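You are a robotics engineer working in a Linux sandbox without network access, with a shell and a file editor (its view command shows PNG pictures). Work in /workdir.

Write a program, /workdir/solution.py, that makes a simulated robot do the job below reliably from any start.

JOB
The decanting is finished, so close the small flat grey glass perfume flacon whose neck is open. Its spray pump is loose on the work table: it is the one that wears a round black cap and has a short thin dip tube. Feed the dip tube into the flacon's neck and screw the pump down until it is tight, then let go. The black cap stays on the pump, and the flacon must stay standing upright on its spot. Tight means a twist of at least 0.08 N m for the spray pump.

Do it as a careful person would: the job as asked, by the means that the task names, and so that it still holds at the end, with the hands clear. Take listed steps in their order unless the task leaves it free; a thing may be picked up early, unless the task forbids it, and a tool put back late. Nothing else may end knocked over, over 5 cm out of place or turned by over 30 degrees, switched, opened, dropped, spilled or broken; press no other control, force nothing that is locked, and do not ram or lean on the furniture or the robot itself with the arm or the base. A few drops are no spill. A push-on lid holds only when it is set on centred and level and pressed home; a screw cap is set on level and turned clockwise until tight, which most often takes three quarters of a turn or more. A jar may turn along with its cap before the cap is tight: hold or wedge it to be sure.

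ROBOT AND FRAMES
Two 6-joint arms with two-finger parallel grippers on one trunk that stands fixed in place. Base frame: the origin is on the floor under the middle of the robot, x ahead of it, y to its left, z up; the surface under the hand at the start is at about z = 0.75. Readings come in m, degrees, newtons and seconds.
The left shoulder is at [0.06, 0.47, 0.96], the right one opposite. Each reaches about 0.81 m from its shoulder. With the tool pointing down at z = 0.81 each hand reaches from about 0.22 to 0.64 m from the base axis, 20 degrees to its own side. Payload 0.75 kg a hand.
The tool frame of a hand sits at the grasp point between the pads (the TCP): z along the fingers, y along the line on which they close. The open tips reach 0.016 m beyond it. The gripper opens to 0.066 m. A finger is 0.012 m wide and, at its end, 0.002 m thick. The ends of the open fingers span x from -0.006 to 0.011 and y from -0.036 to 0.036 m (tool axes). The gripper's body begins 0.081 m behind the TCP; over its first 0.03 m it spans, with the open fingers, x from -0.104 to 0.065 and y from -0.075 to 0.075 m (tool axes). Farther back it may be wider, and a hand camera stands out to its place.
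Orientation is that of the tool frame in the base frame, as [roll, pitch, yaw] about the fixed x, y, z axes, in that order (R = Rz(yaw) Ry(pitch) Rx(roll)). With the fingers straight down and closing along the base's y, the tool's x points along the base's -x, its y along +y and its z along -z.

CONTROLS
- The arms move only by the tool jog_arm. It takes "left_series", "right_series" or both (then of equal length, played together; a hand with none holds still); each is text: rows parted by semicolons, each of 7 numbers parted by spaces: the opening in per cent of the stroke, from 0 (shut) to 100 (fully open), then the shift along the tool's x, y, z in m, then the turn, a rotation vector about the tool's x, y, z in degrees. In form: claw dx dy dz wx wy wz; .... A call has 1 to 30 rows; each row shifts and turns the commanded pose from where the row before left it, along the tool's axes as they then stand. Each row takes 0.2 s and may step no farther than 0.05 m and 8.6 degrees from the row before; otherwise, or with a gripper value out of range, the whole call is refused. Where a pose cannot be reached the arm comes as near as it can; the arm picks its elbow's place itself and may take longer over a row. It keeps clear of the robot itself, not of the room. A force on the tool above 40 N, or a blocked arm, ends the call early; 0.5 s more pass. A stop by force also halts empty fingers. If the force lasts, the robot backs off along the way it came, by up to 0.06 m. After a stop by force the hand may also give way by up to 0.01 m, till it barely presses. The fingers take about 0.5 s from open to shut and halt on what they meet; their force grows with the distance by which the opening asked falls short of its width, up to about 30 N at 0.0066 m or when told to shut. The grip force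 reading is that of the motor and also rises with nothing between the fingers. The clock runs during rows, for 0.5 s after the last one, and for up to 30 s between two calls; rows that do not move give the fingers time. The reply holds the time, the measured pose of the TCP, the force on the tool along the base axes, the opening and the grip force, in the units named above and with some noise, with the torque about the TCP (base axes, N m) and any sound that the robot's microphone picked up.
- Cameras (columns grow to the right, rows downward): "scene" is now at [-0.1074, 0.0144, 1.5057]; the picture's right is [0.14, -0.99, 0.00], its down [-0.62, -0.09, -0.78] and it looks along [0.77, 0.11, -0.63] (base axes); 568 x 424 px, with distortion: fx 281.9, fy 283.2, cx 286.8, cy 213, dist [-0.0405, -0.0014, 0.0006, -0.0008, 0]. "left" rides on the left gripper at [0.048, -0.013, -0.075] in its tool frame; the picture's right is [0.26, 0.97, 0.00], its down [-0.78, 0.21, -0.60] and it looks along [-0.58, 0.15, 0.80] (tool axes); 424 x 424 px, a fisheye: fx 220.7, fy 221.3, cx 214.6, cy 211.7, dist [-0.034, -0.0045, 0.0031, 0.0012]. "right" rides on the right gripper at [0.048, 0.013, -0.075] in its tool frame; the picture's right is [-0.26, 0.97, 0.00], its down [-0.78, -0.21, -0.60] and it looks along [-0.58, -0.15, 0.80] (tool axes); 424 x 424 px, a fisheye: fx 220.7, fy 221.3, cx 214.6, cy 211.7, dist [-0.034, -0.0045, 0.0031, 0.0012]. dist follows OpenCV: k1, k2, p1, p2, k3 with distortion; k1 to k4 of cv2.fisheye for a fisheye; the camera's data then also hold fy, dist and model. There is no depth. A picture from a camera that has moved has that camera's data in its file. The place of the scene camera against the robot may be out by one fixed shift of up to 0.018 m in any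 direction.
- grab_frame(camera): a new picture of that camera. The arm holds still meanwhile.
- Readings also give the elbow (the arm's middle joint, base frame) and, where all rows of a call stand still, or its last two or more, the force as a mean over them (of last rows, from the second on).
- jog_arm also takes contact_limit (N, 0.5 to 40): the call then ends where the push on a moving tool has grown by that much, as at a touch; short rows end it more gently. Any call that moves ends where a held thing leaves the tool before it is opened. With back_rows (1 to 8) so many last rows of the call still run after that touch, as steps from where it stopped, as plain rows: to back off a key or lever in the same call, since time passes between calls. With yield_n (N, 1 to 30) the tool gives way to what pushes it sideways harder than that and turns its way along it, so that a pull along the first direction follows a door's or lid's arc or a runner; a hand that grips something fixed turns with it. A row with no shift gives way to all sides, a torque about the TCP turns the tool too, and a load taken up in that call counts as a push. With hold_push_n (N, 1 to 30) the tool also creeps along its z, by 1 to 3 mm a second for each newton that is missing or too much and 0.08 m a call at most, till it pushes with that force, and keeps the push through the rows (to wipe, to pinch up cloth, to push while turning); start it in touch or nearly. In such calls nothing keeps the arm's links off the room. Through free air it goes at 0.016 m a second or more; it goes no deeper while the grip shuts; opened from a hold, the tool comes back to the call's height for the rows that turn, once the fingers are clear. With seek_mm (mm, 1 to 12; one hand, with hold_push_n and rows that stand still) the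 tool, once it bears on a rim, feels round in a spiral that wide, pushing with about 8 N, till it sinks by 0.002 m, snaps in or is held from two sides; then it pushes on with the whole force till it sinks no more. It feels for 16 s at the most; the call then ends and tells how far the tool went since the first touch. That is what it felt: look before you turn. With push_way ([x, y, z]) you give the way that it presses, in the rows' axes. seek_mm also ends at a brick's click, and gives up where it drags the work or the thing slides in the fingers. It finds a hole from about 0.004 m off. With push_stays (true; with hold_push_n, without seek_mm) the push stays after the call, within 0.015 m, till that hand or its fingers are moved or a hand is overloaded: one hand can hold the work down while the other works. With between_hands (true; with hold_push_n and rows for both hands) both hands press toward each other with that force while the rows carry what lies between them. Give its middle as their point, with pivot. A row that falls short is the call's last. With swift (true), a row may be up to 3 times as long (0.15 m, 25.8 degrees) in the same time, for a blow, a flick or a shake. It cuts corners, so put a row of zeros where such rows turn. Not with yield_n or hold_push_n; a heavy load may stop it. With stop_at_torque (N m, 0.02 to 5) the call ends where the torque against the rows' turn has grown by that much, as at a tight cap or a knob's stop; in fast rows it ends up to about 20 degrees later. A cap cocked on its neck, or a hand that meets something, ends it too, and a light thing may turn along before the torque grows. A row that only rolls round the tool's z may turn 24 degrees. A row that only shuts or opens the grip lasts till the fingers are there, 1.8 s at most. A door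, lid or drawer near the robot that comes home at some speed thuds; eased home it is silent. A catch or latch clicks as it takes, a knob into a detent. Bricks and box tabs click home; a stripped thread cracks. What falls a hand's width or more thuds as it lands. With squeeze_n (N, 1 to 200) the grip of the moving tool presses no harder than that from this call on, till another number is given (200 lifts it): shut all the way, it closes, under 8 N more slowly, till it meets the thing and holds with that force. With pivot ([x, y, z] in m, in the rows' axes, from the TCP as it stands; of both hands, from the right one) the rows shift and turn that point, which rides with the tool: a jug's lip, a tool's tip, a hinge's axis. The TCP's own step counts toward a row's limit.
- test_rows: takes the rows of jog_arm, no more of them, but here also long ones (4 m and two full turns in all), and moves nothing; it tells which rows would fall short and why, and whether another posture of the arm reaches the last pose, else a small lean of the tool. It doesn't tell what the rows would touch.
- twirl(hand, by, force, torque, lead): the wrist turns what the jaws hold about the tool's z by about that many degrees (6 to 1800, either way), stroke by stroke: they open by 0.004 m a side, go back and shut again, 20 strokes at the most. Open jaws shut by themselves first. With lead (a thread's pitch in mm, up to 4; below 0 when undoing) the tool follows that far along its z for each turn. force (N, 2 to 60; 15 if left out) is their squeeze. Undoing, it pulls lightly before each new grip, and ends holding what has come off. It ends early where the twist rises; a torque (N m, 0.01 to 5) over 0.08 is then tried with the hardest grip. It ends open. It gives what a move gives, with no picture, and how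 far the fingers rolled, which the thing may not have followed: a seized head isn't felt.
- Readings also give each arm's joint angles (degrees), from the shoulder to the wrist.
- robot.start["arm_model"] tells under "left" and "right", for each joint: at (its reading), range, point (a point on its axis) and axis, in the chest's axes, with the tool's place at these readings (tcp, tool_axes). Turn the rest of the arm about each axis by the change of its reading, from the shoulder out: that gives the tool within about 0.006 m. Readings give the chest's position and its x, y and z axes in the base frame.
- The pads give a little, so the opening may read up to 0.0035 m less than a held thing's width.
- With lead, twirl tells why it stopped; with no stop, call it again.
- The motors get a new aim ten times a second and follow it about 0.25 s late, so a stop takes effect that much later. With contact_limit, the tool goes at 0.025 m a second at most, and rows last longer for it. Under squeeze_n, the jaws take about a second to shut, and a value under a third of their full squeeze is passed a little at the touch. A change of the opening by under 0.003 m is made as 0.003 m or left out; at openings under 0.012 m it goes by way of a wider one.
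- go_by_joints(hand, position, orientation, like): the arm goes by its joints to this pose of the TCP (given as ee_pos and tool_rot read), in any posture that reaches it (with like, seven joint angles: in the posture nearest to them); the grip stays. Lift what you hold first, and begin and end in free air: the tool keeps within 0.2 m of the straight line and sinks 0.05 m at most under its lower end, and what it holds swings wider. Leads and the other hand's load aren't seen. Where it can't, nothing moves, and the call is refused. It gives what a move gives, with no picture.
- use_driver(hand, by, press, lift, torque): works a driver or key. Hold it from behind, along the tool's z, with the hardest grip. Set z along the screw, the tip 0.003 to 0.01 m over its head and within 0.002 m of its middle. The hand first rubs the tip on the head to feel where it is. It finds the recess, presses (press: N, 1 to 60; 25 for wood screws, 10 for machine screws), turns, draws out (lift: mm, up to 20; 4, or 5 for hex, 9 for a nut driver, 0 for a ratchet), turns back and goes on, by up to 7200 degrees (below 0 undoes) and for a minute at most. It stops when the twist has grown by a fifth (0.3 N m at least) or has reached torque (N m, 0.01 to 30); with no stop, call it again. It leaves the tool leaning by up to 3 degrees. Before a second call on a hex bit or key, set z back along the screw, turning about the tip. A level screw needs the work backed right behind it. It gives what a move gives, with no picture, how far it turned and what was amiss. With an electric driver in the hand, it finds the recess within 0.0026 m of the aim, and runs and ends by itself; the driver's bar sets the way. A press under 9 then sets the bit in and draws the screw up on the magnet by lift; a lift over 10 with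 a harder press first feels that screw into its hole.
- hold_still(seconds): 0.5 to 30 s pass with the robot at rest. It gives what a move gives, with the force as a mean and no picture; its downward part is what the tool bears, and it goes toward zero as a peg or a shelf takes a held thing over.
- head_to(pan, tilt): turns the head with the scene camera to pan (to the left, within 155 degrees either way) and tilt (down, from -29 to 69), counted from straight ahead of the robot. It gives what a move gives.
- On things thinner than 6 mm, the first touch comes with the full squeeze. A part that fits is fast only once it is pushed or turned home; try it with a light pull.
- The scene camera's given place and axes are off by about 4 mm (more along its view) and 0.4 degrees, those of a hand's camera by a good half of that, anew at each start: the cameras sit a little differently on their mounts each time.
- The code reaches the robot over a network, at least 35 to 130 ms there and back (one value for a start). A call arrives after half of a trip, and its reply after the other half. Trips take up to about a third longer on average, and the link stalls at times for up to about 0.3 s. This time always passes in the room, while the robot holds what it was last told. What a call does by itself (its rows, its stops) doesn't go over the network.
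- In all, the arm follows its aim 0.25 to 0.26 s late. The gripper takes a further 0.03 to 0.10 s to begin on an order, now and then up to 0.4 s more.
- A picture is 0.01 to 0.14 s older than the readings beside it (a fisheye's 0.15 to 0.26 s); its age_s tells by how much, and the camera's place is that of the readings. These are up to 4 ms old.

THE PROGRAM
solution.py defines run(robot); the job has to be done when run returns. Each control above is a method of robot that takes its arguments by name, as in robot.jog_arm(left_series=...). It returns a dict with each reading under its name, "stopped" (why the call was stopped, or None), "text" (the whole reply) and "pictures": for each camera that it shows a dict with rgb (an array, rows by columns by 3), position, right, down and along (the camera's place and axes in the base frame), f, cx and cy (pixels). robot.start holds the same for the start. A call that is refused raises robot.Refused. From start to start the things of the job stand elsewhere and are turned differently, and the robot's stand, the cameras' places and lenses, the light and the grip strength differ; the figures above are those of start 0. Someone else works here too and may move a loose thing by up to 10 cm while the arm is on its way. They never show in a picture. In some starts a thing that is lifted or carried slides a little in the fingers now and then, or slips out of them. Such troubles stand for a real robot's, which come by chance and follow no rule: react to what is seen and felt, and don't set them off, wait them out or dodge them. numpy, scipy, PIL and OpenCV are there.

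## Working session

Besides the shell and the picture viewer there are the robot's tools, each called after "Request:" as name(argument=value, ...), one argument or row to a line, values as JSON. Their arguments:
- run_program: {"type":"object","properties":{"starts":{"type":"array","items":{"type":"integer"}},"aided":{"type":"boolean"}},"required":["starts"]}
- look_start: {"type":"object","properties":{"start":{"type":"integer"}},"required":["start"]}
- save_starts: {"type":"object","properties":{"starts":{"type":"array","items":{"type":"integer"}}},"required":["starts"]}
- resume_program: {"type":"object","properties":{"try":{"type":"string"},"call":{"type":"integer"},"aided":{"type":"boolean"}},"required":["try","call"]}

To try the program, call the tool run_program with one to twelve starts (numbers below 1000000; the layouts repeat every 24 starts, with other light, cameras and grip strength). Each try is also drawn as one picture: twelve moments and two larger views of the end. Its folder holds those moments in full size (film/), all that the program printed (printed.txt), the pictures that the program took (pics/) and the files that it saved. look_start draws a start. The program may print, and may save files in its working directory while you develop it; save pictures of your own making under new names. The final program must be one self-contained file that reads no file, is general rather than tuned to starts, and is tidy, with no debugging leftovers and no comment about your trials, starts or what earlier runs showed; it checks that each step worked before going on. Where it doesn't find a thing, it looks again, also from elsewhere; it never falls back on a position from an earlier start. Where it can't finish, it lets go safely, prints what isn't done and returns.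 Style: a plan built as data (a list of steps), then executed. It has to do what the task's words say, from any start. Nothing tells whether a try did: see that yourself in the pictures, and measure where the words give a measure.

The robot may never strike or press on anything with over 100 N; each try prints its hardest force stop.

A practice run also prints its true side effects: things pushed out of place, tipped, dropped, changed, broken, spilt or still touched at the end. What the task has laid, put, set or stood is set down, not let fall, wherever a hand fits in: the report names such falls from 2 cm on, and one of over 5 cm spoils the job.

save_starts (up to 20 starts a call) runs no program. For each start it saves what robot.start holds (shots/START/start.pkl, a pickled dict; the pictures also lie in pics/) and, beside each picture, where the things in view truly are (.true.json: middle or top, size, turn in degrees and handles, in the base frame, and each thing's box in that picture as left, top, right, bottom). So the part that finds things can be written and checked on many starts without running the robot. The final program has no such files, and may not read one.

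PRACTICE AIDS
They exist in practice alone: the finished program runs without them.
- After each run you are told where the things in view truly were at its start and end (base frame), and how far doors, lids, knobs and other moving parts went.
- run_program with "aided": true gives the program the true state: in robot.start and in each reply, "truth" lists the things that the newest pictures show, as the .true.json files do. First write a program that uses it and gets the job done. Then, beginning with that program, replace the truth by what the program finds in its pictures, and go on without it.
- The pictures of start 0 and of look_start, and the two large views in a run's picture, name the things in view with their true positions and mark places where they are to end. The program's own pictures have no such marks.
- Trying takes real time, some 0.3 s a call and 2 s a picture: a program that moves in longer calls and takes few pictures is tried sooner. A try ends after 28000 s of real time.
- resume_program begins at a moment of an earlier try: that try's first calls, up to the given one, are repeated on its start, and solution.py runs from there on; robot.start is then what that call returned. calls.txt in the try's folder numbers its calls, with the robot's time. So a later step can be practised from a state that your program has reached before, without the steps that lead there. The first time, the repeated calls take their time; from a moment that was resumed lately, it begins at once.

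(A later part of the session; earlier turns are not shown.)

Request:
run_program(
  starts=[61,67,59,56],
  aided=true,
)

```text
start 61: the program ran to its end; ended at 588 s after 575 calls; force stops 0; side effects: none; picture: runs/060_start61/film.png
truly, at the start (base frame, m): small perfume flacon middle [0.46, -0.119, 0.776], turned 79.0 degrees; toner cap middle [0.601, -0.264, 0.918], turned 178.0 degrees; toner bottle middle [0.601, -0.264, 0.835], turned 178.0 degrees; flacon cap middle [0.579, -0.179, 0.764], turned 93.0 degrees; sample cap middle [0.633, -0.239, 0.815], turned 90.0 degrees; sample cap middle [0.642, -0.261, 0.814], turned 90.0 degrees; spray pump middle [0.451, 0.03, 0.76], turned -114.0 degrees; round flacon cap middle [0.474, 0.02, 0.76], turned -114.0 degrees; flacon cap middle [0.583, -0.071, 0.764], turned 84.0 degrees; white-capped sample tube middle [0.633, -0.239, 0.781], turned 90.0 degrees; wide sample cap middle [0.658, -0.26, 0.813], turned 90.0 degrees; yellow-capped sample tube middle [0.642, -0.261, 0.781], turned 90.0 degrees; green perfume flacon middle [0.631, -0.176, 0.764], turned 93.0 degrees; black perfume flacon middle [0.636, -0.077, 0.764], turned 84.0 degrees; lettered box lid middle [0.472, -0.504, 0.778], turned 91.0 degrees; dropper cap middle [0.646, -0.001, 0.806], turned 125.0 degrees
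truly, at the end (base frame, m): small perfume flacon middle [0.459, -0.131, 0.776], turned 52.0 degrees; large storage basket middle [0.476, 0.482, 0.83], turned 89.0 degrees; lettered box lid middle [0.472, -0.504, 0.778], turned 91.0 degrees; toner cap middle [0.601, -0.264, 0.918], turned 178.0 degrees; flat gift box middle [0.472, -0.504, 0.77], turned 91.0 degrees; round flacon cap middle [0.459, -0.131, 0.809], turned -94.0 degrees; toner bottle middle [0.601, -0.264, 0.835], turned 178.0 degrees; slim glass vial middle [0.63, 0.346, 0.819], turned 88.0 degrees; slim glass vial middle [0.631, 0.364, 0.819], turned 88.0 degrees; test tube middle [0.603, 0.167, 0.832], turned 90.0 degrees; sample cap middle [0.633, -0.239, 0.815], turned 90.0 degrees; test tube middle [0.602, 0.142, 0.832], turned 90.0 degrees; flacon cap middle [0.579, -0.179, 0.764], turned 93.0 degrees; square sample cap middle [0.632, 0.165, 0.838], turned 98.0 degrees; test tube middle [0.6, 0.117, 0.832], turned 90.0 degrees
truly, parts that move: silver button slides from 0 (shut) to 3 (open) mm: -0 at the start, -0 to -0 on the way, -0 at the end
done: the pump is tight on the flacon

start 67: the program ran to its end; ended at 687 s after 630 calls; force stops 0; side effects: none; picture: runs/060_start67/film.png
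truly, at the start (base frame, m): small perfume flacon middle [0.409, -0.114, 0.776], turned 80.0 degrees; toner cap middle [0.601, -0.264, 0.918], turned 178.0 degrees; toner bottle middle [0.601, -0.264, 0.835], turned 178.0 degrees; sample cap middle [0.633, -0.239, 0.815], turned 90.0 degrees; flacon cap middle [0.579, -0.179, 0.764], turned 93.0 degrees; spray pump middle [0.451, 0.03, 0.76], turned -114.0 degrees; round flacon cap middle [0.474, 0.02, 0.76], turned -114.0 degrees; lettered box lid middle [0.472, -0.504, 0.778], turned 91.0 degrees; green perfume flacon middle [0.631, -0.176, 0.764], turned 93.0 degrees; test tube middle [0.598, 0.092, 0.832], turned 90.0 degrees; test tube middle [0.596, 0.067, 0.832], turned 90.0 degrees; test tube middle [0.6, 0.117, 0.832], turned 90.0 degrees; test tube middle [0.602, 0.142, 0.832], turned 90.0 degrees; test tube middle [0.603, 0.167, 0.832], turned 90.0 degrees; flat gift box middle [0.472, -0.504, 0.77], turned 91.0 degrees; flacon cap middle [0.583, -0.071, 0.764], turned 84.0 degrees
truly, at the end (base frame, m): small perfume flacon middle [0.414, -0.119, 0.776], turned 52.0 degrees; large storage basket middle [0.476, 0.482, 0.83], turned 89.0 degrees; lettered box lid middle [0.472, -0.504, 0.778], turned 91.0 degrees; toner cap middle [0.601, -0.264, 0.918], turned 178.0 degrees; round flacon cap middle [0.414, -0.119, 0.809], turned -114.0 degrees; flat gift box middle [0.472, -0.504, 0.77], turned 91.0 degrees; toner bottle middle [0.601, -0.264, 0.835], turned 178.0 degrees; slim glass vial middle [0.63, 0.346, 0.819], turned 88.0 degrees; slim glass vial middle [0.631, 0.364, 0.819], turned 88.0 degrees; test tube middle [0.603, 0.167, 0.832], turned 90.0 degrees; test tube middle [0.602, 0.142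, 0.832], turned 90.0 degrees; flacon cap middle [0.579, -0.179, 0.764], turned 93.0 degrees; test tube middle [0.6, 0.117, 0.832], turned 90.0 degrees; white-capped sample tube middle [0.633, -0.239, 0.781], turned 90.0 degrees
done: the pump is tight on the flacon

start 59: the program ran to its end; ended at 598 s after 549 calls; force stops 0; side effects: none; picture: runs/060_start59/film.png
truly, at the start (base frame, m): small perfume flacon middle [0.309, -0.068, 0.776], turned -147.0 degrees; toner cap middle [0.601, -0.314, 0.918], turned 178.0 degrees; round flacon cap middle [0.474, -0.03, 0.76], turned -114.0 degrees; test tube middle [0.602, 0.092, 0.832], turned 90.0 degrees; test tube middle [0.603, 0.117, 0.832], turned 90.0 degrees; test tube middle [0.6, 0.067, 0.832], turned 90.0 degrees; test tube middle [0.598, 0.042, 0.832], turned 90.0 degrees; test tube middle [0.596, 0.017, 0.832], turned 90.0 degrees; toner bottle middle [0.601, -0.314, 0.835], turned 178.0 degrees; flacon cap middle [0.579, -0.229, 0.764], turned 93.0 degrees; test tube rack middle [0.613, 0.054, 0.786], turned 86.0 degrees; sample cap middle [0.633, -0.289, 0.815], turned 90.0 degrees; flacon cap middle [0.583, -0.121, 0.764], turned 84.0 degrees; white wiping cloth middle [0.475, 0.37, 0.754], its own corners [[0.538, 0.313, 0.754], [0.521, 0.442, 0.754], [0.412, 0.427, 0.754], [0.43, 0.298, 0.755]], 100% lying open; large storage basket middle [0.476, 0.432, 0.83], turned 89.0 degrees; green perfume flacon middle [0.631, -0.226, 0.764], turned 93.0 degrees
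truly, at the end (base frame, m): small perfume flacon middle [0.31, -0.07, 0.776], turned -174.0 degrees; large storage basket middle [0.476, 0.432, 0.83], turned 89.0 degrees; sample cap middle [0.515, 0.475, 0.818], turned 90.0 degrees; white wiping cloth middle [0.475, 0.37, 0.754], its own corners [[0.538, 0.313, 0.754], [0.521, 0.442, 0.754], [0.412, 0.427, 0.754], [0.43, 0.298, 0.755]], 100% lying open; toner cap middle [0.601, -0.314, 0.918], turned 178.0 degrees; yellow-capped sample tube middle [0.515, 0.475, 0.785], turned 90.0 degrees; lettered box lid middle [0.472, -0.554, 0.778], turned 91.0 degrees; round flacon cap middle [0.31, -0.07, 0.809], turned 140.0 degrees; toner bottle middle [0.601, -0.314, 0.835], turned 178.0 degrees; flat gift box middle [0.472, -0.554, 0.77], turned 91.0 degrees; slim glass vial middle [0.631, 0.314, 0.819], turned 88.0 degrees; slim glass vial middle [0.63, 0.296, 0.819], turned 88.0 degrees; slim glass vial middle [0.636, 0.408, 0.819], turned 88.0 degrees; sample cap middle [0.633, -0.289, 0.815], turned 90.0 degrees; flacon cap middle [0.579, -0.229, 0.764], turned 93.0 degrees; slim glass vial middle [0.64, 0.446, 0.819], turned 88.0 degrees
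done: the pump is tight on the flacon

start 56: the program ran to its end; ended at 620 s after 554 calls; force stops 0; side effects: none; picture: runs/060_start56/film.png
truly, at the start (base frame, m): small perfume flacon middle [0.387, -0.036, 0.776], turned -102.0 degrees; toner cap middle [0.601, -0.264, 0.918], turned 178.0 degrees; round flacon cap middle [0.474, 0.02, 0.76], turned -114.0 degrees; toner bottle middle [0.601, -0.264, 0.835], turned 178.0 degrees; flacon cap middle [0.579, -0.179, 0.764], turned 93.0 degrees; flacon cap middle [0.583, -0.071, 0.764], turned 84.0 degrees; sample cap middle [0.633, -0.239, 0.815], turned 90.0 degrees; test tube middle [0.596, 0.067, 0.832], turned 90.0 degrees; test tube middle [0.598, 0.092, 0.832], turned 90.0 degrees; test tube middle [0.6, 0.117, 0.832], turned 90.0 degrees; test tube middle [0.602, 0.142, 0.832], turned 90.0 degrees; sample cap middle [0.642, -0.261, 0.814], turned 90.0 degrees; test tube middle [0.603, 0.167, 0.832], turned 90.0 degrees; white-capped sample tube middle [0.633, -0.239, 0.781], turned 90.0 degrees; wide sample cap middle [0.658, -0.26, 0.813], turned 90.0 degrees; dropper cap middle [0.646, -0.001, 0.806], turned 125.0 degrees
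truly, at the end (base frame, m): small perfume flacon middle [0.385, -0.04, 0.776], turned -141.0 degrees; large storage basket middle [0.476, 0.482, 0.83], turned 89.0 degrees; lettered box lid middle [0.472, -0.504, 0.778], turned 91.0 degrees; toner cap middle [0.601, -0.264, 0.918], turned 178.0 degrees; flat gift box middle [0.472, -0.504, 0.77], turned 91.0 degrees; toner bottle middle [0.601, -0.264, 0.835], turned 178.0 degrees; round flacon cap middle [0.385, -0.04, 0.809], turned -104.0 degrees; slim glass vial middle [0.63, 0.346, 0.819], turned 88.0 degrees; slim glass vial middle [0.631, 0.364, 0.819], turned 88.0 degrees; test tube middle [0.603, 0.167, 0.832], turned 90.0 degrees; sample cap middle [0.633, -0.239, 0.815], turned 90.0 degrees; test tube middle [0.602, 0.142, 0.832], turned 90.0 degrees; flacon cap middle [0.579, -0.179, 0.764], turned 93.0 degrees; test tube middle [0.6, 0.117, 0.832], turned 90.0 degrees; white-capped sample tube middle [0.633, -0.239, 0.781], turned 90.0 degrees
truly, parts that move: silver button slides from 0 (shut) to 3 (open) mm: -0 at the start, -0 to -0 on the way, -0 at the end
done: the pump is tight on the flacon
```

```bash
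cd /workdir && for d in runs/060*; do echo $d; grep -E "^TEST|^setback|Error" $d/debug.txt | cut -c1-150; done
```

```text
runs/060_start56
TEST free cw [-5  4  6  0]  Fz -5
TEST free ccw [ 0 -1  0 -6]  Fz -2
TEST cw [-1  1  5  4  6  8  8  8] cap 48 fl 5 z809 Fz 10
TEST ccw [ 5 -3 -5 -5 -5 -5 -6 -6 -6 -7 -8 -9] cap -47 fl -5 z809 Fz 11
TEST cw again [-6  7  2  9  7  7  7  7  5  7] cap 71 fl 5 z809 Fz 11
runs/060_start59
TEST free cw [2 6 0 5]  Fz 2
TEST free ccw [7 1 1 0]  Fz 2
TEST cw [-6 -4  8 -3  8  6  9  9] cap 48 fl 3 z809 Fz 11
TEST ccw [  8  -3  -2  -2  -3  -4 -11  -4  -4 -12  -4 -12] cap -42 fl -3 z809 Fz 12
TEST cw again [-12  -3   6   8   9   8   4   8  10   3] cap 71 fl 3 z809 Fz 12
runs/060_start61
TEST free cw [-6 -1  5  3]  Fz 2
TEST free ccw [3 0 0 1]  Fz 1
TEST cw [ 2  4  3  2 11  3  9 11] cap 40 fl 5 z809 Fz 12
TEST ccw [ 9 -6 -6 -6 -7 -8 -5  1 -5 -6 -7 -6] cap -48 fl -4 z809 Fz 12
TEST cw again [-4  4  7  8  8 11  3  7  6  4] cap 70 fl 4 z809 Fz 13
runs/060_start67
TEST free cw [-4  6 10 -2]  Fz -4
TEST free ccw [ 0 -5  0 -9]  Fz -3
TEST cw [-1 11  4  3  1  0 11  1] cap 50 fl 4 z809 Fz 14
TEST ccw [ -3   1 -13   2  -1 -13  -2 -14  -6 -12  -6  -7] cap -44 fl -3 z809 Fz 13
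TEST cw again [-7  0  0  0 11 -1  0  1 11 11] cap 69 fl 3 z809 Fz 13
```

```bash
cd /workdir; ls; wc -l src/*.py; cat build.sh; cat src/h_plan.py
```

```text
W.pkl
W2.pkl
an1.py
an2.py
an3.py
an4.py
an5.py
an6.py
build.sh
cam.py
cs.pkl
dev
e1.py
ed.py
fing.pkl
fit0.pkl
fit1.pkl
grips.pkl
lab.pkl
lab2.pkl
lib0.py
m.png
m1.png
mont.py
pics
runs
sf.pkl
sf3_0.pkl
sf3_1.pkl
sf4.pkl
sf_old_0.pkl
sf_old_1.pkl
sf_seek_open_0.pkl
sf_seek_open_1.pkl
shots
solution.py
src
src_030
src_032
src_047
src_050
src_052
src_058
start0
t1.py
t_c.py
t_c2.py
t_cl.py
t_close.py
t_cs.py
t_d.py
t_d1.py
t_d2.py
t_d3.py
t_de.py
t_dn.py
t_dv.py
t_f2.py
t_f3.py
t_finger.py
t_fits.py
t_g.sh
t_gd.py
t_gd2.py
t_j.py
t_k.py
t_l.py
t_l2.py
t_last.py
t_ld.py
t_m.py
t_m2.py
t_m3.py
t_m4.py
t_mask.py
t_one.py
t_pics.py
t_plan.py
t_r.py
t_s.py
t_scene.py
t_search.py
t_seat.py
t_sf.py
t_sf0.py
t_sf2.py
t_sf3.py
t_sf4.py
t_sum.py
t_v.py
t_wood.py
t_yaw.py
t_z.py
tab.py
tools.py
v0.pkl
v1.pkl
v2.pkl
v3.pkl
v4.pkl
  103 src/a_geometry.py
  427 src/b_vision.py
  277 src/c_arm.py
  241 src/d_planning.py
  610 src/e_job.py
   60 src/h_plan.py
 1718 total
#!/bin/bash
cd /workdir; cat src/*.py > solution.py
for f in "$@"; do cat dev/$f.py >> solution.py; done
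python -c "import ast;ast.parse(open('solution.py').read())" && wc -l solution.py


# ---------------------------------------------------------------- the plan

Step = namedtuple("Step", "aim action when")

ON_TABLE, IN_HAND = {LOST, AWKWARD, HANDY}, {CARRIED, HELD}
ON_FLACON = {ON_NECK, THREADED, SLIPPING, TIGHT}

PLAN = [
    Step("raise the hands", Job.back_off, {SUNK} | ON_TABLE | IN_HAND | ON_FLACON),
    Step("look at the neck", Job.inspect_neck, {LOST} | ON_FLACON),
    Step("find the flacon", Job.find_flacon, {LOST} | IN_HAND),
    Step("find the pump", Job.find_pump, {LOST}),
    Step("take the pump to move it", Job.take_to_move, {AWKWARD}),
    Step("lay the pump within reach", Job.lay_down, {CARRIED}),
    Step("take the pump to feed it", Job.take_to_feed, {HANDY}),
    Step("hold the pump over the neck", Job.come_over_neck, {HELD}),
    Step("aim the tube at the mouth", Job.aim_tube, {HELD}),
    Step("feed the tube into the neck", Job.feed_tube, {HELD}),
    Step("sink the pump onto the neck", Job.sink_housing, {HELD}),
    Step("leave the pump on the neck", Job.leave_pump, {SUNK}),
    Step("bring the fingers round the cap", Job.approach_cap, {ON_NECK, THREADED, SLIPPING}),
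    Step("press the cap home on the pump", Job.press_cap_home, {SLIPPING}),
    Step("start the pump on its thread", Job.start_thread, {ON_NECK}),
    Step("screw the pump down", Job.run_down, {THREADED}),
    Step("tighten the pump", Job.tighten, {THREADED}),
    Step("turn the flacon to face as it did", Job.face_as_before, {ASKEW}),
    Step("let go", Job.back_off, {TIGHT}),
    Step("look at the closed flacon", Job.check_closed, {TIGHT}),
]
RETREAT = [
    PLAN[0],
    Step("put the pump down", Job.lay_down, IN_HAND),
    Step("take the hands away", Job.park_both, ON_TABLE | ON_FLACON),
]
ROUNDS = 14


def execute(job, steps):
    """Do those of the steps that the state of the job calls for, up to the first setback."""
    try:
        for step in steps:
            if job.state in step.when:
                print(step.aim)
                step.action(job)
    except Setback as setback:
        print("setback:", setback)


def run(robot):
    job = Job(robot)
    for _ in range(ROUNDS):
        execute(job, PLAN)
        if job.state == DONE:
            print("done: the pump is tight on the flacon")
            return
    for step in RETREAT:
        execute(job, [step])
    print(f"not done: the pump is {job.state}")
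```

```bash
cd /workdir; cat src/e_job.py
```

```text
# ---------------------------------------------------------------- the job

WORK_CENTRE, WORK_HALF = np.array([0.42, 0.0, TABLE]), (0.23, 0.32)
COMB = list(product((0.34, 0.49), (0.0, 0.17, -0.17)))
MIDWAY = np.array([0.33, 0.0, TABLE])   # both arms reach here
AROUND = np.arange(0, 360, 10)
FEED_GRIP = (FEED_SLANT, 180)
STAND_OFF = 0.05                        # from this far back the feeding hand sees the whole flacon
SCREW_OPENING = 0.046
DRIFT = 0.007                           # a flacon dragged farther than this is slid back
THREAD = 400                            # degrees that take the pump past the end of its thread
PUSH, MOST_PUSH = 9, 15                 # N; they keep the flacon from turning, yet do not prise the cap off the pump
LIGHT_PUSH = 1                          # under this one the flacon turns along
FACING = 15                             # degrees by which it may end turned
SLOW, QUICK = 0.6, 3.0                  # the paces of the strokes
LAST_TWIST, PROOF = 56, 10              # degrees of the quick twist, and how many of them the flacon must follow

# What has become of the pump.
LOST, AWKWARD, CARRIED, HANDY = "not found", "lying awkwardly", "being moved", "lying within reach"
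HELD, SUNK, ON_NECK = "in the hand", "held on the neck", "loose on the neck"
THREADED, SLIPPING = "on the thread but not tight", "not turning with its cap"
ASKEW, TIGHT, DONE = "tight on a flacon that has turned", "tight but unchecked", "done"

Grip = namedtuple("Grip", "cost arm angles")


class Job:
    def __init__(self, robot):
        self.link = Link(robot)
        self.arms = [Arm(self.link, side) for side in ("left", "right")]
        self.views = [View(robot.start["pictures"]["scene"])]
        self.table = Table(self.views[0])
        self.surveys = 0
        self.state = LOST
        self.pump = None                # where it lies
        self.arm = None                 # the arm that works it
        self.blind = []                 # the tool's axes wherever a hovering hand could not make out the pump
        self.feeds = []                 # the azimuths from which feeding has been tried
        self.feeds_in_grip = 0          # and how often since the pump was last picked up
        self.watched = None             # the flacon and the held pump as the other hand's camera sees them
        self.stroke = None
        self.push = PUSH
        self.turned = 0.0               # degrees by which the pump has been screwed down
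        self.spun = 0.0                 # and by which the flacon has turned along

    def other(self, arm):
        return self.arms[arm is self.arms[0]]

    @property
    def mouth(self):
        return np.r_[self.table.flacon.place[:2], TABLE + FLACON_HEIGHT]

    @property
    def cap(self):
        """The cap on the neck, where the last picture put it."""
        place, axes, score = self.table.flacon
        return Sight(place + SEATED * axes[:, 2], axes, score)

    @property
    def yaw(self):
        return azimuth(self.table.flacon.axes[:, 0])

    # ---- moving about

    def travel(self, arm, place, axes):
        goal = arm.linkage.joints(place, axes)
        if arm.linkage.slack(goal) < -9:
            raise Setback(f"the {arm.side} arm cannot reach there")
        arm.follow(route(self.table, arm, self.other(arm), goal), pace=0.7 if arm.load else 1.0)

    def park(self, arm):
        toward = 25 * arm.linkage.sign
        place = arm.linkage.shoulder + 0.25 * heading(toward) + 0.07 * UP
        if length(place - arm.place) > 0.03:
            self.travel(arm, place, leaning(toward, 0))

    def park_both(self):
        for arm in sorted(self.arms, key=lambda arm: -arm.place[2]):
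            self.park(arm)

    def backdrop_cost(self, target, sights):
        """How poorly a thing would stand out from what lies behind it along these lines of sight."""
        behind = target + sights * ((target[2] - TABLE) / np.maximum(-sights[..., 2:], 0.01))
        return dazzle(sights) + np.minimum(shortfall(self.table.room(behind), 0.03, 0.025), 3)

    def look_at(self, target, distance, slope):
        """A picture of a target, taken by an empty hand from about this distance and elevation."""
        options = []
        for arm in self.arms:
            places, axes, sights = viewpoints(arm, target)
            costs = (self.table.cost(arm, places, axes, FULL_OPENING) + self.backdrop_cost(target, sights)
                     + ((length(sights) - distance) / 0.03) ** 2 + ((elevation(sights) - slope) / 12) ** 2
                     + shortfall(places[:, 2], TABLE + 0.11, 0.005)
                     + np.abs(arm.linkage.joints(places, axes) - arm.joints).max(1) / 100)
            best = np.argmin(costs)
            options.append((np.inf if arm.load else costs[best], arm, places[best], axes[best]))
        _, arm, place, axes = options[cheapest([option[0] for option in options], "look at the table")[0]]
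        self.park(self.other(arm))
        arm.open(FULL_OPENING)
        self.travel(arm, place, axes)
        return arm.view()

    # ---- finding the things

    def find_flacon(self):
        self.park_both()
        self.link.call("head_to", pan=(0, 10, -10)[self.surveys % 3], tilt=52)
        self.surveys += 1
        self.views = [View(self.link.picture("scene"))]
        self.table.chart(self.views[0])
        self.table.flacon = self.locate(search_any_flacon if self.feeds else search_flacon, FLACON_SURE, "the flacon")

    def inspect_neck(self):
        """Once feeding has been tried, the pump may stand on the neck or have fallen off it."""
        if not (self.feeds and self.capped(self.look_at(self.mouth, 0.16, 55), 0.03)):
            self.state = LOST
        elif self.state == LOST:
            self.state = ON_NECK

    def find_pump(self):
        if self.feeds and self.capped(self.views[-1], 0.01):
            self.state = ON_NECK
        else:
            self.pump = self.locate(search_pump, PUMP_SURE, "the pump")
            self.judge_lie()

    def locate(self, search, sure, name):
        """Follow the head camera's leads, and then comb the table, until a hand's picture shows the thing."""
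        def best_in(view):
            below = np.r_[view.eye[:2], TABLE]
            return ranked(sight for sight in search(view, below, 1.2 * (view.eye[2] - TABLE))
                          if elevation(sight.place - view.eye) > 38 and self.table.room(sight.place) > -0.015)[0]

        leads = [lead.place for lead in search(self.views[0], WORK_CENTRE, WORK_HALF)[:3]
                 if lead.score > 0.15 and self.table.room(lead.place) > -0.015]
        best = ranked(map(best_in, self.views[1:]))[0]
        for lead in leads + COMB:
            if best.score > sure:
                break
            self.views.append(self.look_at(np.r_[lead[:2], TABLE + 0.02], 0.2, 70))
            best = best_in(self.views[-1])
        if best.score <= sure:
            raise Setback(f"{name} is not to be seen on the table")
        return best

    def sight_pump(self, view):
        """Find the lying pump in a close picture, near where it was or farther off."""
        for half in (0.05, 0.14):
            self.pump = ranked([search_pump(view, self.pump.place, half)[0], self.pump._replace(score=PUMP_SURE)])[0]
            if self.pump.score > PUMP_SURE:
                return self.follow_pump(view, 0.003)
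        raise Setback("the pump is not where it was seen")

    def follow_pump(self, view, doubt, table=TABLE):
        self.pump = view.at_height(refine(pump_score, view, self.pump, doubt, 0, spin=3, depth=0.005), table + CAP_RADIUS)
        if self.pump.score < PUMP_SEEN:
            raise Setback("the pump is no longer under the hand")

    def sight_flacon(self, view):
        """The flacon in a close picture, near where it was."""
        sight = seek_open(view, Sight(self.mouth, about("z", self.yaw), 0))
        if sight.score < FLACON_SEEN:
            raise Setback("the flacon is not where it was seen")
        return sight

    def capped(self, view, reach, tilt=np.eye(3), lean=3):
        """Whether a close picture shows the cap standing on the flacon; if so, the flacon's place is renewed."""
        flacon = seek_closed(view, self.table.flacon, reach, tilt, lean)
        self.table.flacon = flacon or self.table.flacon
        return bool(flacon)

    # ---- picking up and laying down

    def lying(self):
        """The lying pump's place and the azimuth of its tube."""
        return self.pump.place, azimuth(self.pump.axes[:, 2])

    def grip_cost(self, arm, cap, tube, slant, spin, roll=0.0):
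        """How awkward grips are, and how poor the view of the pump is from over them."""
        places, axes = grip_pose(cap, tube, slant, spin, roll)
        sights = cap - places - HOVER * upward(axes) - axes @ arm.camera
        return (self.table.cost(arm, places, axes, PICK_OPENING, HOVER) + (roll / 12) ** 2
                + dazzle(sights) + shortfall(elevation(sights), 62, 6)
                + sum(shortfall(length(length(axes - tried)), 0.9, 0.25) for tried in self.blind))

    def feed_costs(self, arm, towards):
        """How awkward it is to feed the tube with the fingers pointing to these azimuths."""
        near = feed_pose(self.mouth, towards, SEATED)
        far = feed_pose(self.mouth - STAND_OFF * heading(towards), towards, TUBE_END + 0.025)
        return (np.maximum(self.table.cost(arm, *near, 0, 0.07, flacon=False), self.table.cost(arm, *far, 0, flacon=False))
                + self.backdrop_cost(self.mouth, heading(towards) - 0.6 * UP))

    def plan_feed_grip(self):
        """The ways to take the pump as it lies so that it can be stood upright over the neck."""
        return [Grip(self.grip_cost(arm, *self.lying(), *FEED_GRIP) + self.feed_costs(arm, AROUND).min(), arm, FEED_GRIP)
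                for arm in self.arms]

    def staging_spots(self):
        """Places and azimuths at which the pump would lie well for the feeding grip, with their costs."""
        x, y, tubes = choices(np.arange(0.27, 0.48, 0.03), np.arange(-0.24, 0.25, 0.03), range(0, 360, 15))
        spots = np.column_stack([x, y, np.full_like(x, TABLE + CAP_RADIUS)])
        costs = np.min([np.maximum(*(self.grip_cost(arm, spots, tubes + off, *FEED_GRIP) for off in (-10, 10)))
                        + self.feed_costs(arm, AROUND).min() for arm in self.arms], 0)
        costs = np.minimum(costs, 25 + 100 * length(spots - MIDWAY))
        for point in (spots, spots + TUBE_END * heading(tubes), spots - 0.1 * heading(tubes)):
            costs += shortfall(self.table.from_flacon(point), 0.07, 0.02)
        costs += shortfall(self.table.room(spots), 0.07, 0.02) + length(spots - self.pump.place) / 0.3
        few = np.argsort(costs)[:600]
        return spots[few], tubes[few], costs[few]

    def plan_carry(self):
        """The ways to take the pump as it lies and lay it on a good staging spot."""
        spots, tubes, costs = self.staging_spots()
        grips = choices(range(-50, 41, 5), (0, 180), range(-24, 25, 8))
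        plans = []
        for arm in self.arms:
            picks = self.grip_cost(arm, *self.lying(), *grips) + (grips[0] / 30) ** 2
            for k in np.argsort(picks)[:12]:
                onward = (costs + self.grip_cost(arm, spots, tubes, *grips[:2, k])).min()
                plans.append(Grip(picks[k] + onward, arm, tuple(grips[:, k])))
        return plans

    def hover_over_pump(self, planner):
        """Hover over the pump and plan anew by what the hand sees, until the plan holds; gives its arm and grip.

        The arms disagree a little on where things are, so the one that is there is favoured more and more."""
        plan = min(planner(), key=lambda plan: plan.cost)
        for favour in (3, 6, 12, 24, 48):
            cost, arm, grip = plan
            cheapest([cost], "take the pump")
            self.park(self.other(arm))
            arm.open(FULL_OPENING)
            cap, tube = self.lying()
            place, axes = grip_pose(cap, tube, *grip)
            self.travel(arm, place + (TABLE + 0.018 + HOVER - place[2]) * upward(axes), axes)
            view = arm.view()
            self.blind.append(axes)
            self.sight_pump(view)
            self.blind.pop()
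            flacon = search_flacon(view, self.pump.place, 0.12)[0]
            if flacon.score > FLACON_SURE:
                self.table.flacon = flacon
            plan = min(planner(), key=lambda plan: plan.cost - favour * (plan.arm is arm))
            near = length((self.pump.place - cap)[:2]) < 0.03 and abs(wrap(self.lying()[1] - tube)) < 20
            if near and self.grip_cost(arm, *self.lying(), *grip) < min(cost, plan.cost) + 3:
                return arm, grip
        raise Setback("the hand does not come to rest over the pump")

    def pick_up(self, planner, state):
        """Go down round the cap until the fingertips touch the table, grip it and lift it."""
        self.arm, grip = self.hover_over_pump(planner)
        arm = self.arm
        arm.open(PICK_OPENING)
        for height, within, doubt in ((0.06, 0.003, 0.004), (0.03, 0.002, 0.003), (0.014, 0.0015, 0.002)):
            place, axes = grip_pose(*self.lying(), *grip)
            arm.move(place + height * upward(axes), axes, within)
            self.follow_pump(arm.view(), doubt)
        arm.lower(0.028, pose=grip_pose(*self.lying(), *grip), way=upward(axes))
        arm.relax()
        self.follow_pump(arm.view(), 0.002, arm.place[2] + lowest_tip(arm.axes))
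        load = arm.in_tool(self.pump)
        arm.shut(30)
        if not arm.holds_cap():
            raise Setback("the fingers missed the cap")
        arm.load = Sight(load.place * [1, 0, 1], frame(load.axes[:, 2] * [1, 0, 1], np.array([0, 1.0, 0])), 0)
        self.state = state
        arm.move(arm.place + HOVER * upward(axes))
        if self.see_load(arm.view()).score < PUMP_SEEN:
            raise Setback("the pump is not to be seen in the fingers")

    def see_load(self, view, shown=TUBE_END):
        """The pump in the fingers, as it sat there before unless it has plainly shifted or pivoted."""
        arm, score = self.arm, partial(pump_score, shown=shown)
        if not arm.holds_cap():
            raise Setback("the pump has slipped out of the fingers")
        before = arm.in_base(arm.load)
        pump = track(score, view, before, 0.0005)
        if shown == TUBE_END:
            pivoted = seek(score, view, before, 0.009, np.outer(range(-60, 61, 6), arm.axes[:, 1]))
            pump = pivoted if pivoted.score > pump.score + 0.15 else pump
        if pump.score > TUBE_SEEN:
            arm.load = arm.in_tool(pump)
        return arm.in_base(arm.load)._replace(score=pump.score)

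    def lay_down(self):
        """Set the held pump down where it will lie well for the feeding grip."""
        arm, (spots, tubes, costs) = self.arm, self.staging_spots()
        tube = arm.in_tool(self.see_load(arm.view())).axes[:, 2]
        grip = np.clip(np.degrees(np.arcsin(tube[2])), -50, 45), 180 * (tube[0] > 0)
< truncated lines 292-314 >
...ke_to_feed(self):
        self.feeds_in_grip = 0
        self.pick_up(self.plan_feed_grip, HELD)

    # ---- feeding the tube into the neck

    def plan_feed(self):
        """The azimuth to which the feeder's fingers point, and a pose from which the other hand looks across them."""
        arm, watcher, mouth = self.arm, self.other(self.arm), self.mouth
        places, axes, sights = viewpoints(watcher, mouth)
        views = (self.table.cost(watcher, places, axes, FULL_OPENING)
                 + sum(self.backdrop_cost(mouth + up * UP, sights + up * UP) for up in (0.01, 0.02, 0.03, 0.04))
                 + (length(sights) / 0.12) ** 2 + ((elevation(sights) - 38) / 9) ** 2)
        few = np.argsort(views)[:200]
        cover = balls(watcher, watcher.linkage.joints(places[few], axes[few]), FULL_OPENING)
        lines = mouth - sights[few, None] * np.linspace(0.3, 1, 8)[:, None], np.full(8, 0.012)
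        costs = self.feed_costs(arm, AROUND)[:, None] + views[few]
        for row, toward in zip(costs, AROUND):
            row += ((1 - np.abs(np.sin(np.radians(azimuth(sights[few]) - toward)))) / 0.15) ** 2
            own = [balls(arm, arm.linkage.joints(*feed_pose(mouth - back * heading(toward), toward, height)), 0)
                   for back, height in ((0, SEATED), (0, 0.05), (0, 0.08), (STAND_OFF, 0.07))]
            gap = np.min([gap_between(cover, each) for each in own], 0)
            row += np.where(gap > 0.015, shortfall(gap, 0.04, 0.01), np.inf)
            row += shortfall(gap_between(lines, own[1]), 0.005, 0.005)
            row += sum(shortfall(abs(wrap(toward - tried)), 30, 10) for tried in self.feeds)
        i, k = cheapest(costs, "feed the tube and watch it")
        self.feeds.append(AROUND[i])
        return AROUND[i], places[few[k]], axes[few[k]]

    def come_over_neck(self):
        """Hold the pump upright over the flacon, with the other hand's camera looking on."""
        arm, watcher = self.arm, self.other(self.arm)
        self.feeds_in_grip += 1
        toward, *watching = self.plan_feed()
        axes = feed_pose(self.mouth, toward, 0)[1]
        axes = righting(axes @ arm.load.axes[:, 2]) @ axes
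        self.park(watcher)
        watcher.open(FULL_OPENING)
        over = (TUBE_END + 0.018) * UP - axes @ arm.load.place
        back = over + 0.007 * UP - STAND_OFF * heading(toward)
        self.travel(arm, self.mouth + back, axes)
        self.travel(watcher, *watching)
        watched, flacon = (self.sight_flacon(hand.view()) for hand in (watcher, arm))
        if length((flacon.place - self.mouth)[:2]) > 0.025:
            self.table.flacon = flacon
            arm.move(self.mouth + back, axes)
            flacon = self.sight_flacon(arm.view())
        arm.move(flacon.place + over, axes, 0.002)
        flacon = refine(body_score, view := arm.view(), flacon, 0.004, 1.5, spin=2, depth=0.002)
        self.table.flacon = refine(open_score, view, flacon, 0.0015, 1, spin=1, depth=0.002)
        pump = self.see_load(view)
        self.watched = watched, arm.in_tool(pump._replace(place=pump.place + watched.place - self.table.flacon.place))

    def sight_mouth(self, shown):
        """The way from the cap to the mouth and the tube's direction, by the pictures of both hands.

        Each camera tells well how the neck lies to the side of the tube, and poorly how far behind it."""
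        arm, view, score = self.arm, self.arm.view(), open_score if shown else body_score
        self.table.flacon = refine(score, view, self.table.flacon, 0.0015, 0.4, spin=0.5, depth=0.0005)
        sightings = [(view.eye, self.see_load(view, shown), self.table.flacon)]
        view, (flacon, load) = self.other(arm).view(), self.watched
        flacon, pump, whole = track(score, view, flacon, 0.0001), arm.in_base(load), shown == TUBE_END
        if whole:
            pump = seek(pump_score, view, pump, 0.015, offsets(13, 6) @ np.eye(3)[:2])
        pump = refine(partial(pump_score, shown=shown), view, pump, 0.002, 2 if whole else 0.5, depth=0.002 * whole)
        sightings.append((view.eye, pump, flacon))
        self.watched = flacon, arm.in_tool(pump)
        if whole and (min(flacon.score, self.table.flacon.score) < 0.75 * FLACON_SEEN or pump.score < 0.9 * TUBE_SEEN):
            raise Setback("the neck or the tube is out of sight")
        axes = arm.in_base(arm.load).axes
        ways, ups = [], [(np.eye(3) / 5 ** 2, UP @ axes)]
        for eye, pump, flacon in sightings:
            basis = pump.axes.T @ frame(pump.place + shown * pump.axes[:, 2] - eye, pump.axes[:, 2])
            ways.append((basis / np.square([0.0003, 0.0015, 0.008]) @ basis.T, (flacon.place - pump.place) @ pump.axes))
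            ups.append((np.outer(basis[:, 0], basis[:, 0]) / 1.5 ** 2, flacon.axes[:, 2] @ pump.axes))
        way, up = (np.linalg.solve(sum(w for w, _ in pairs), sum(w @ v for w, v in pairs)) for pairs in (ways, ups))
        axes = righting(-axes @ unit(up)) @ axes
        return axes @ way, axes[:, 2]

    def aim_tube(self):
        """Stand the pump upright with the tip of its tube just over the mouth."""
        arm = self.arm
        for attempt in range(7):
            way, tube = self.sight_mouth(TUBE_END)
            miss, lean = length((way - TUBE_END * tube)[:2]), np.degrees(length(tube[:2]))
            if miss < 0.003 and lean < 2 + attempt / 2 and -way[2] < TUBE_END + 0.012:
                return
            axes, tube = (righting(tube) @ arm.axes, -UP) if lean > 2 else (arm.axes, tube)
            over = way + (0.007 + min(miss, 0.008) / 3) * UP - TUBE_END * tube
            arm.move(arm.in_base(arm.load).place + over - axes @ arm.load.place, axes, 0.001)
        raise Setback("the tube's tip does not settle over the mouth")

    def enter(self, end, shown, clearance, depth, tries):
        """Lower the part of the pump that ends at `end` this deep into the mouth; gives the tool's height at the rim.

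        Each time that it lands on the rim, the odds of where the mouth truly is are revised."""
        arm, hole = self.arm, Hole(clearance)
        for attempt in range(tries):
            if attempt % 5 == 0:
                way, tube = self.sight_mouth(shown)
                rim, axes = arm.place + way - end * tube, arm.axes
                if length((rim - arm.place)[:2]) > 0.007:
                    raise Setback("the tube is not in line with the neck")
            if not arm.lower(arm.place[2] - rim[2] + depth, pose=(rim + hole.likeliest(), axes)):
                return rim[2]
            hole.missed(arm.place - rim)
            arm.move(np.r_[arm.place[:2], max(rim[2], arm.place[2]) + 0.006], axes)
        raise Setback("the pump does not go down into the neck")

    def feed_tube(self):
        self.enter(TUBE_END, TUBE_END, 0.0025, 0.014, 6)

    def sink_housing(self):
        """Bring the pump down onto the thread; from then on the flacon would come along if it were lifted."""
        for _ in range(2):
            rim = self.enter(HOUSING_END, 0.033, 0.001, 0.007, 25)
            self.state = SUNK
            self.arm.lower(0.016)
            if -self.sight_mouth(0)[0][2] < HOUSING_END - 0.004:
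                return self.seat_collar(rim - HOUSING_END + SEATED + 0.002)
            self.state = HELD
            self.arm.move(self.arm.place + 0.006 * UP)
        raise Setback("the neck does not take the pump")

    def seat_collar(self, seated):
        """While the tool stays over this height, the collar may stand on the rim: feel round until it drops over it."""
        arm, hole = self.arm, Hole(0.001)
        rim, axes = arm.place, arm.axes
        for _ in range(6):
            if arm.place[2] < max(seated, rim[2] - 0.003):
                return
            hole.missed(arm.place - rim)
            arm.move(np.r_[arm.place[:2], rim[2] + 0.004], axes)
            arm.lower(0.014, pose=(rim + hole.likeliest(), axes))

    def leave_pump(self):
        arm = self.arm
        arm.relax()
        self.table.flacon = self.table.flacon._replace(place=self.mouth)
        self.state = ON_NECK
        arm.open(2 * CAP_RADIUS + 0.004)
        arm.open(0.044)
        arm.move(arm.place + 0.06 * UP - 0.02 * arm.axes[:, 2])

    # ---- screwing the pump down

    def plan_stroke(self):
        """The long, upright clockwise stroke round the cap that suits best."""
        plans = []
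        for arm, lean, spin in product(self.arms, range(0, 41, 4), (0, 180)):
            firsts = leaning(np.arange(0, 360, 5), lean, spin)
            axes = arm.tilt @ firsts
            places = screw_place(self.mouth + SEATED * UP, axes)
            costs = self.table.cost(arm, places, axes, SCREW_OPENING, 0.01, flacon=False)
            joints = arm.linkage.joints(places, axes)
            costs[np.abs(joints - np.roll(joints, 1, 0)).max(1) > 20] = np.inf
            for span in (150, 120, 90, 70):
                along = np.array([np.roll(costs, k) for k in range(span // 5 + 1)])
                worst = 4 * along.max(0) + np.abs(np.roll(joints[:, 5], span // 10)) / 500
                plans.append((worst.min() + lean / 8 + (150 - span) / 40, Stroke(arm, firsts[np.argmin(worst)], span)))
        return plans[cheapest([plan[0] for plan in plans], "turn the cap")[0]][1]

    def sight_cap(self, reach, lean=3):
        view = self.arm.view()
        if not self.capped(view, reach, self.arm.tilt, lean):
            raise Setback("the cap is not to be seen on the flacon")
        return view

    def approach_cap(self):
        """Bring the open fingers down round the cap, as they stand at the end of a stroke."""
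        self.stroke = self.plan_stroke()
        arm = self.arm = self.stroke.arm
        self.park(self.other(arm))
        arm.open(FULL_OPENING)
        axes = self.stroke.axes(1.0)
        self.travel(arm, screw_place(self.mouth + SEATED * UP, axes) - 0.07 * axes[:, 2], axes)
        for reach, back in ((0.03, 0.03), (0.008, 0.005)):
            self.sight_cap(reach)
            arm.move(screw_place(self.cap.place, axes) - back * axes[:, 2], axes, 0.002)
        self.learn_stroke()

    def learn_stroke(self):
        """Go back along the stroke with open fingers and see, at three places, how the hand must stand."""
        arm, stroke = self.arm, self.stroke
        arm.open(FULL_OPENING)
        for share in (1.0, 0.5, 0.0):
            axes = stroke.axes(share)
            arm.move(screw_place(stroke.caps.get(share, self.cap.place), axes) + 0.003 * UP, axes, 0.002, pace=1.0)
            stroke.learn(share, self.sight_cap(0.012).eye, self.cap)
        arm.open(SCREW_OPENING)

    def come_round(self):
        """Bring the open fingers to the beginning of the stroke and see where the cap is now."""
        place, axes = self.stroke.pose(0.0)
        self.arm.move(place + 0.002 * UP, axes, pace=1.0)
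        self.sight_cap(0.012, lean=0.7)
        self.stroke.renew(self.cap.place)

    def grip_cap(self):
        """Take hold of the cap, and slide the flacon back by it if the strokes have dragged it from its spot."""
        arm, stroke = self.arm, self.stroke
        arm.move(*stroke.pose(0.0), within=0.001)
        arm.relax()
        arm.shut(30)
        if not arm.holds_cap():
            raise Setback("the fingers missed the cap")
        if length(stroke.drift) > DRIFT:
            start = arm.place
            arm.move(start - stroke.drift, pace=0.3)
            stroke.shift((arm.place - start) * LEVEL)

    def release_cap(self):
        self.arm.relax()
        self.arm.open(SCREW_OPENING)
        self.arm.move(self.arm.place + 0.006 * UP)

    def twist(self, angle, push, pace=SLOW, way_back=None):
        """Grip the cap, bear down on it, turn it, let go and come back; gives the angle by which the flacon followed."""
        yaw = self.yaw
        self.grip_cap()
        self.arm.bear_along([], push)
        self.arm.bear_along(self.stroke.path(angle), push, pace)
        self.release_cap()
        (way_back or self.come_round)()
        followed = wrap(yaw - self.yaw - angle / 2, 180) + angle / 2
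        self.spun += followed
        return followed

    def start_thread(self):
        """The first stroke also sets the pump level, so the stroke is learned anew on the way back."""
        self.twist(self.stroke.span, self.push, way_back=self.learn_stroke)
        self.state, self.turned = THREADED, 0.0

    def run_down(self):
        """Turn the pump to the end of its thread, bearing down harder if the flacon turns along."""
        for _ in range(12):
            if self.turned > THREAD:
                return
            angle = min(self.stroke.span, THREAD - self.turned + 30)
            followed = self.twist(angle, self.push)
            self.turned += angle - followed
            if followed > max(angle / 4, PROOF):
                self.push = min(self.push + 3, MOST_PUSH)
        raise Setback("the pump does not run down its thread")

    def tighten(self):
        """A quick twist carries the pressed-down flacon round only through a tight pump and a cap that is fast on it."""
        for ease in (0, 2, 4):
            if self.twist(LAST_TWIST, self.push - ease, QUICK) > PROOF:
                self.state = ASKEW
                return
            self.twist(self.stroke.span, self.push)
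        self.state = SLIPPING
        raise Setback("the twist does not reach the flacon")

    def face_as_before(self):
        """Turn the flacon on round until it faces as it did: turning it back by the cap could loosen the pump."""
        self.state = TIGHT
        for _ in range(8):
            if abs(wrap(self.spun)) > FACING:
                self.twist(min(self.stroke.span, -self.spun % 360), LIGHT_PUSH)

    def press_cap_home(self):
        """Lift the cap a little, put it back and press it onto the pump."""
        arm = self.arm
        self.grip_cap()
        pose = arm.place, arm.axes
        arm.move(arm.place + 0.018 * UP, pace=0.3)
        arm.lower(0.026, pose=pose)
        arm.bear_along([], MOST_PUSH)
        self.release_cap()
        self.state, self.turned = THREADED, 0.0
        self.come_round()

    def check_closed(self):
        if not self.capped(self.look_at(self.mouth, 0.16, 55), 0.03):
            raise Setback("the cap is not to be seen on the flacon")
        self.park_both()
        self.state = DONE

    # ---- after a setback

    def back_off(self):
        """Let go of a pump that stands on the neck, and raise both hands."""
        if self.state == SUNK:
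            self.leave_pump()
        for arm in self.arms:
            if arm.load and not arm.holds_cap():
                arm.load, self.state = None, LOST
            if not arm.load and arm.opening < PICK_OPENING:
                arm.relax()
                arm.open(PICK_OPENING)
            arm.rise(TABLE + 0.135)
        if self.state in (AWKWARD, HANDY):
            self.state = LOST
        if self.state == HELD and self.feeds_in_grip >= 2:
            self.state = CARRIED
```

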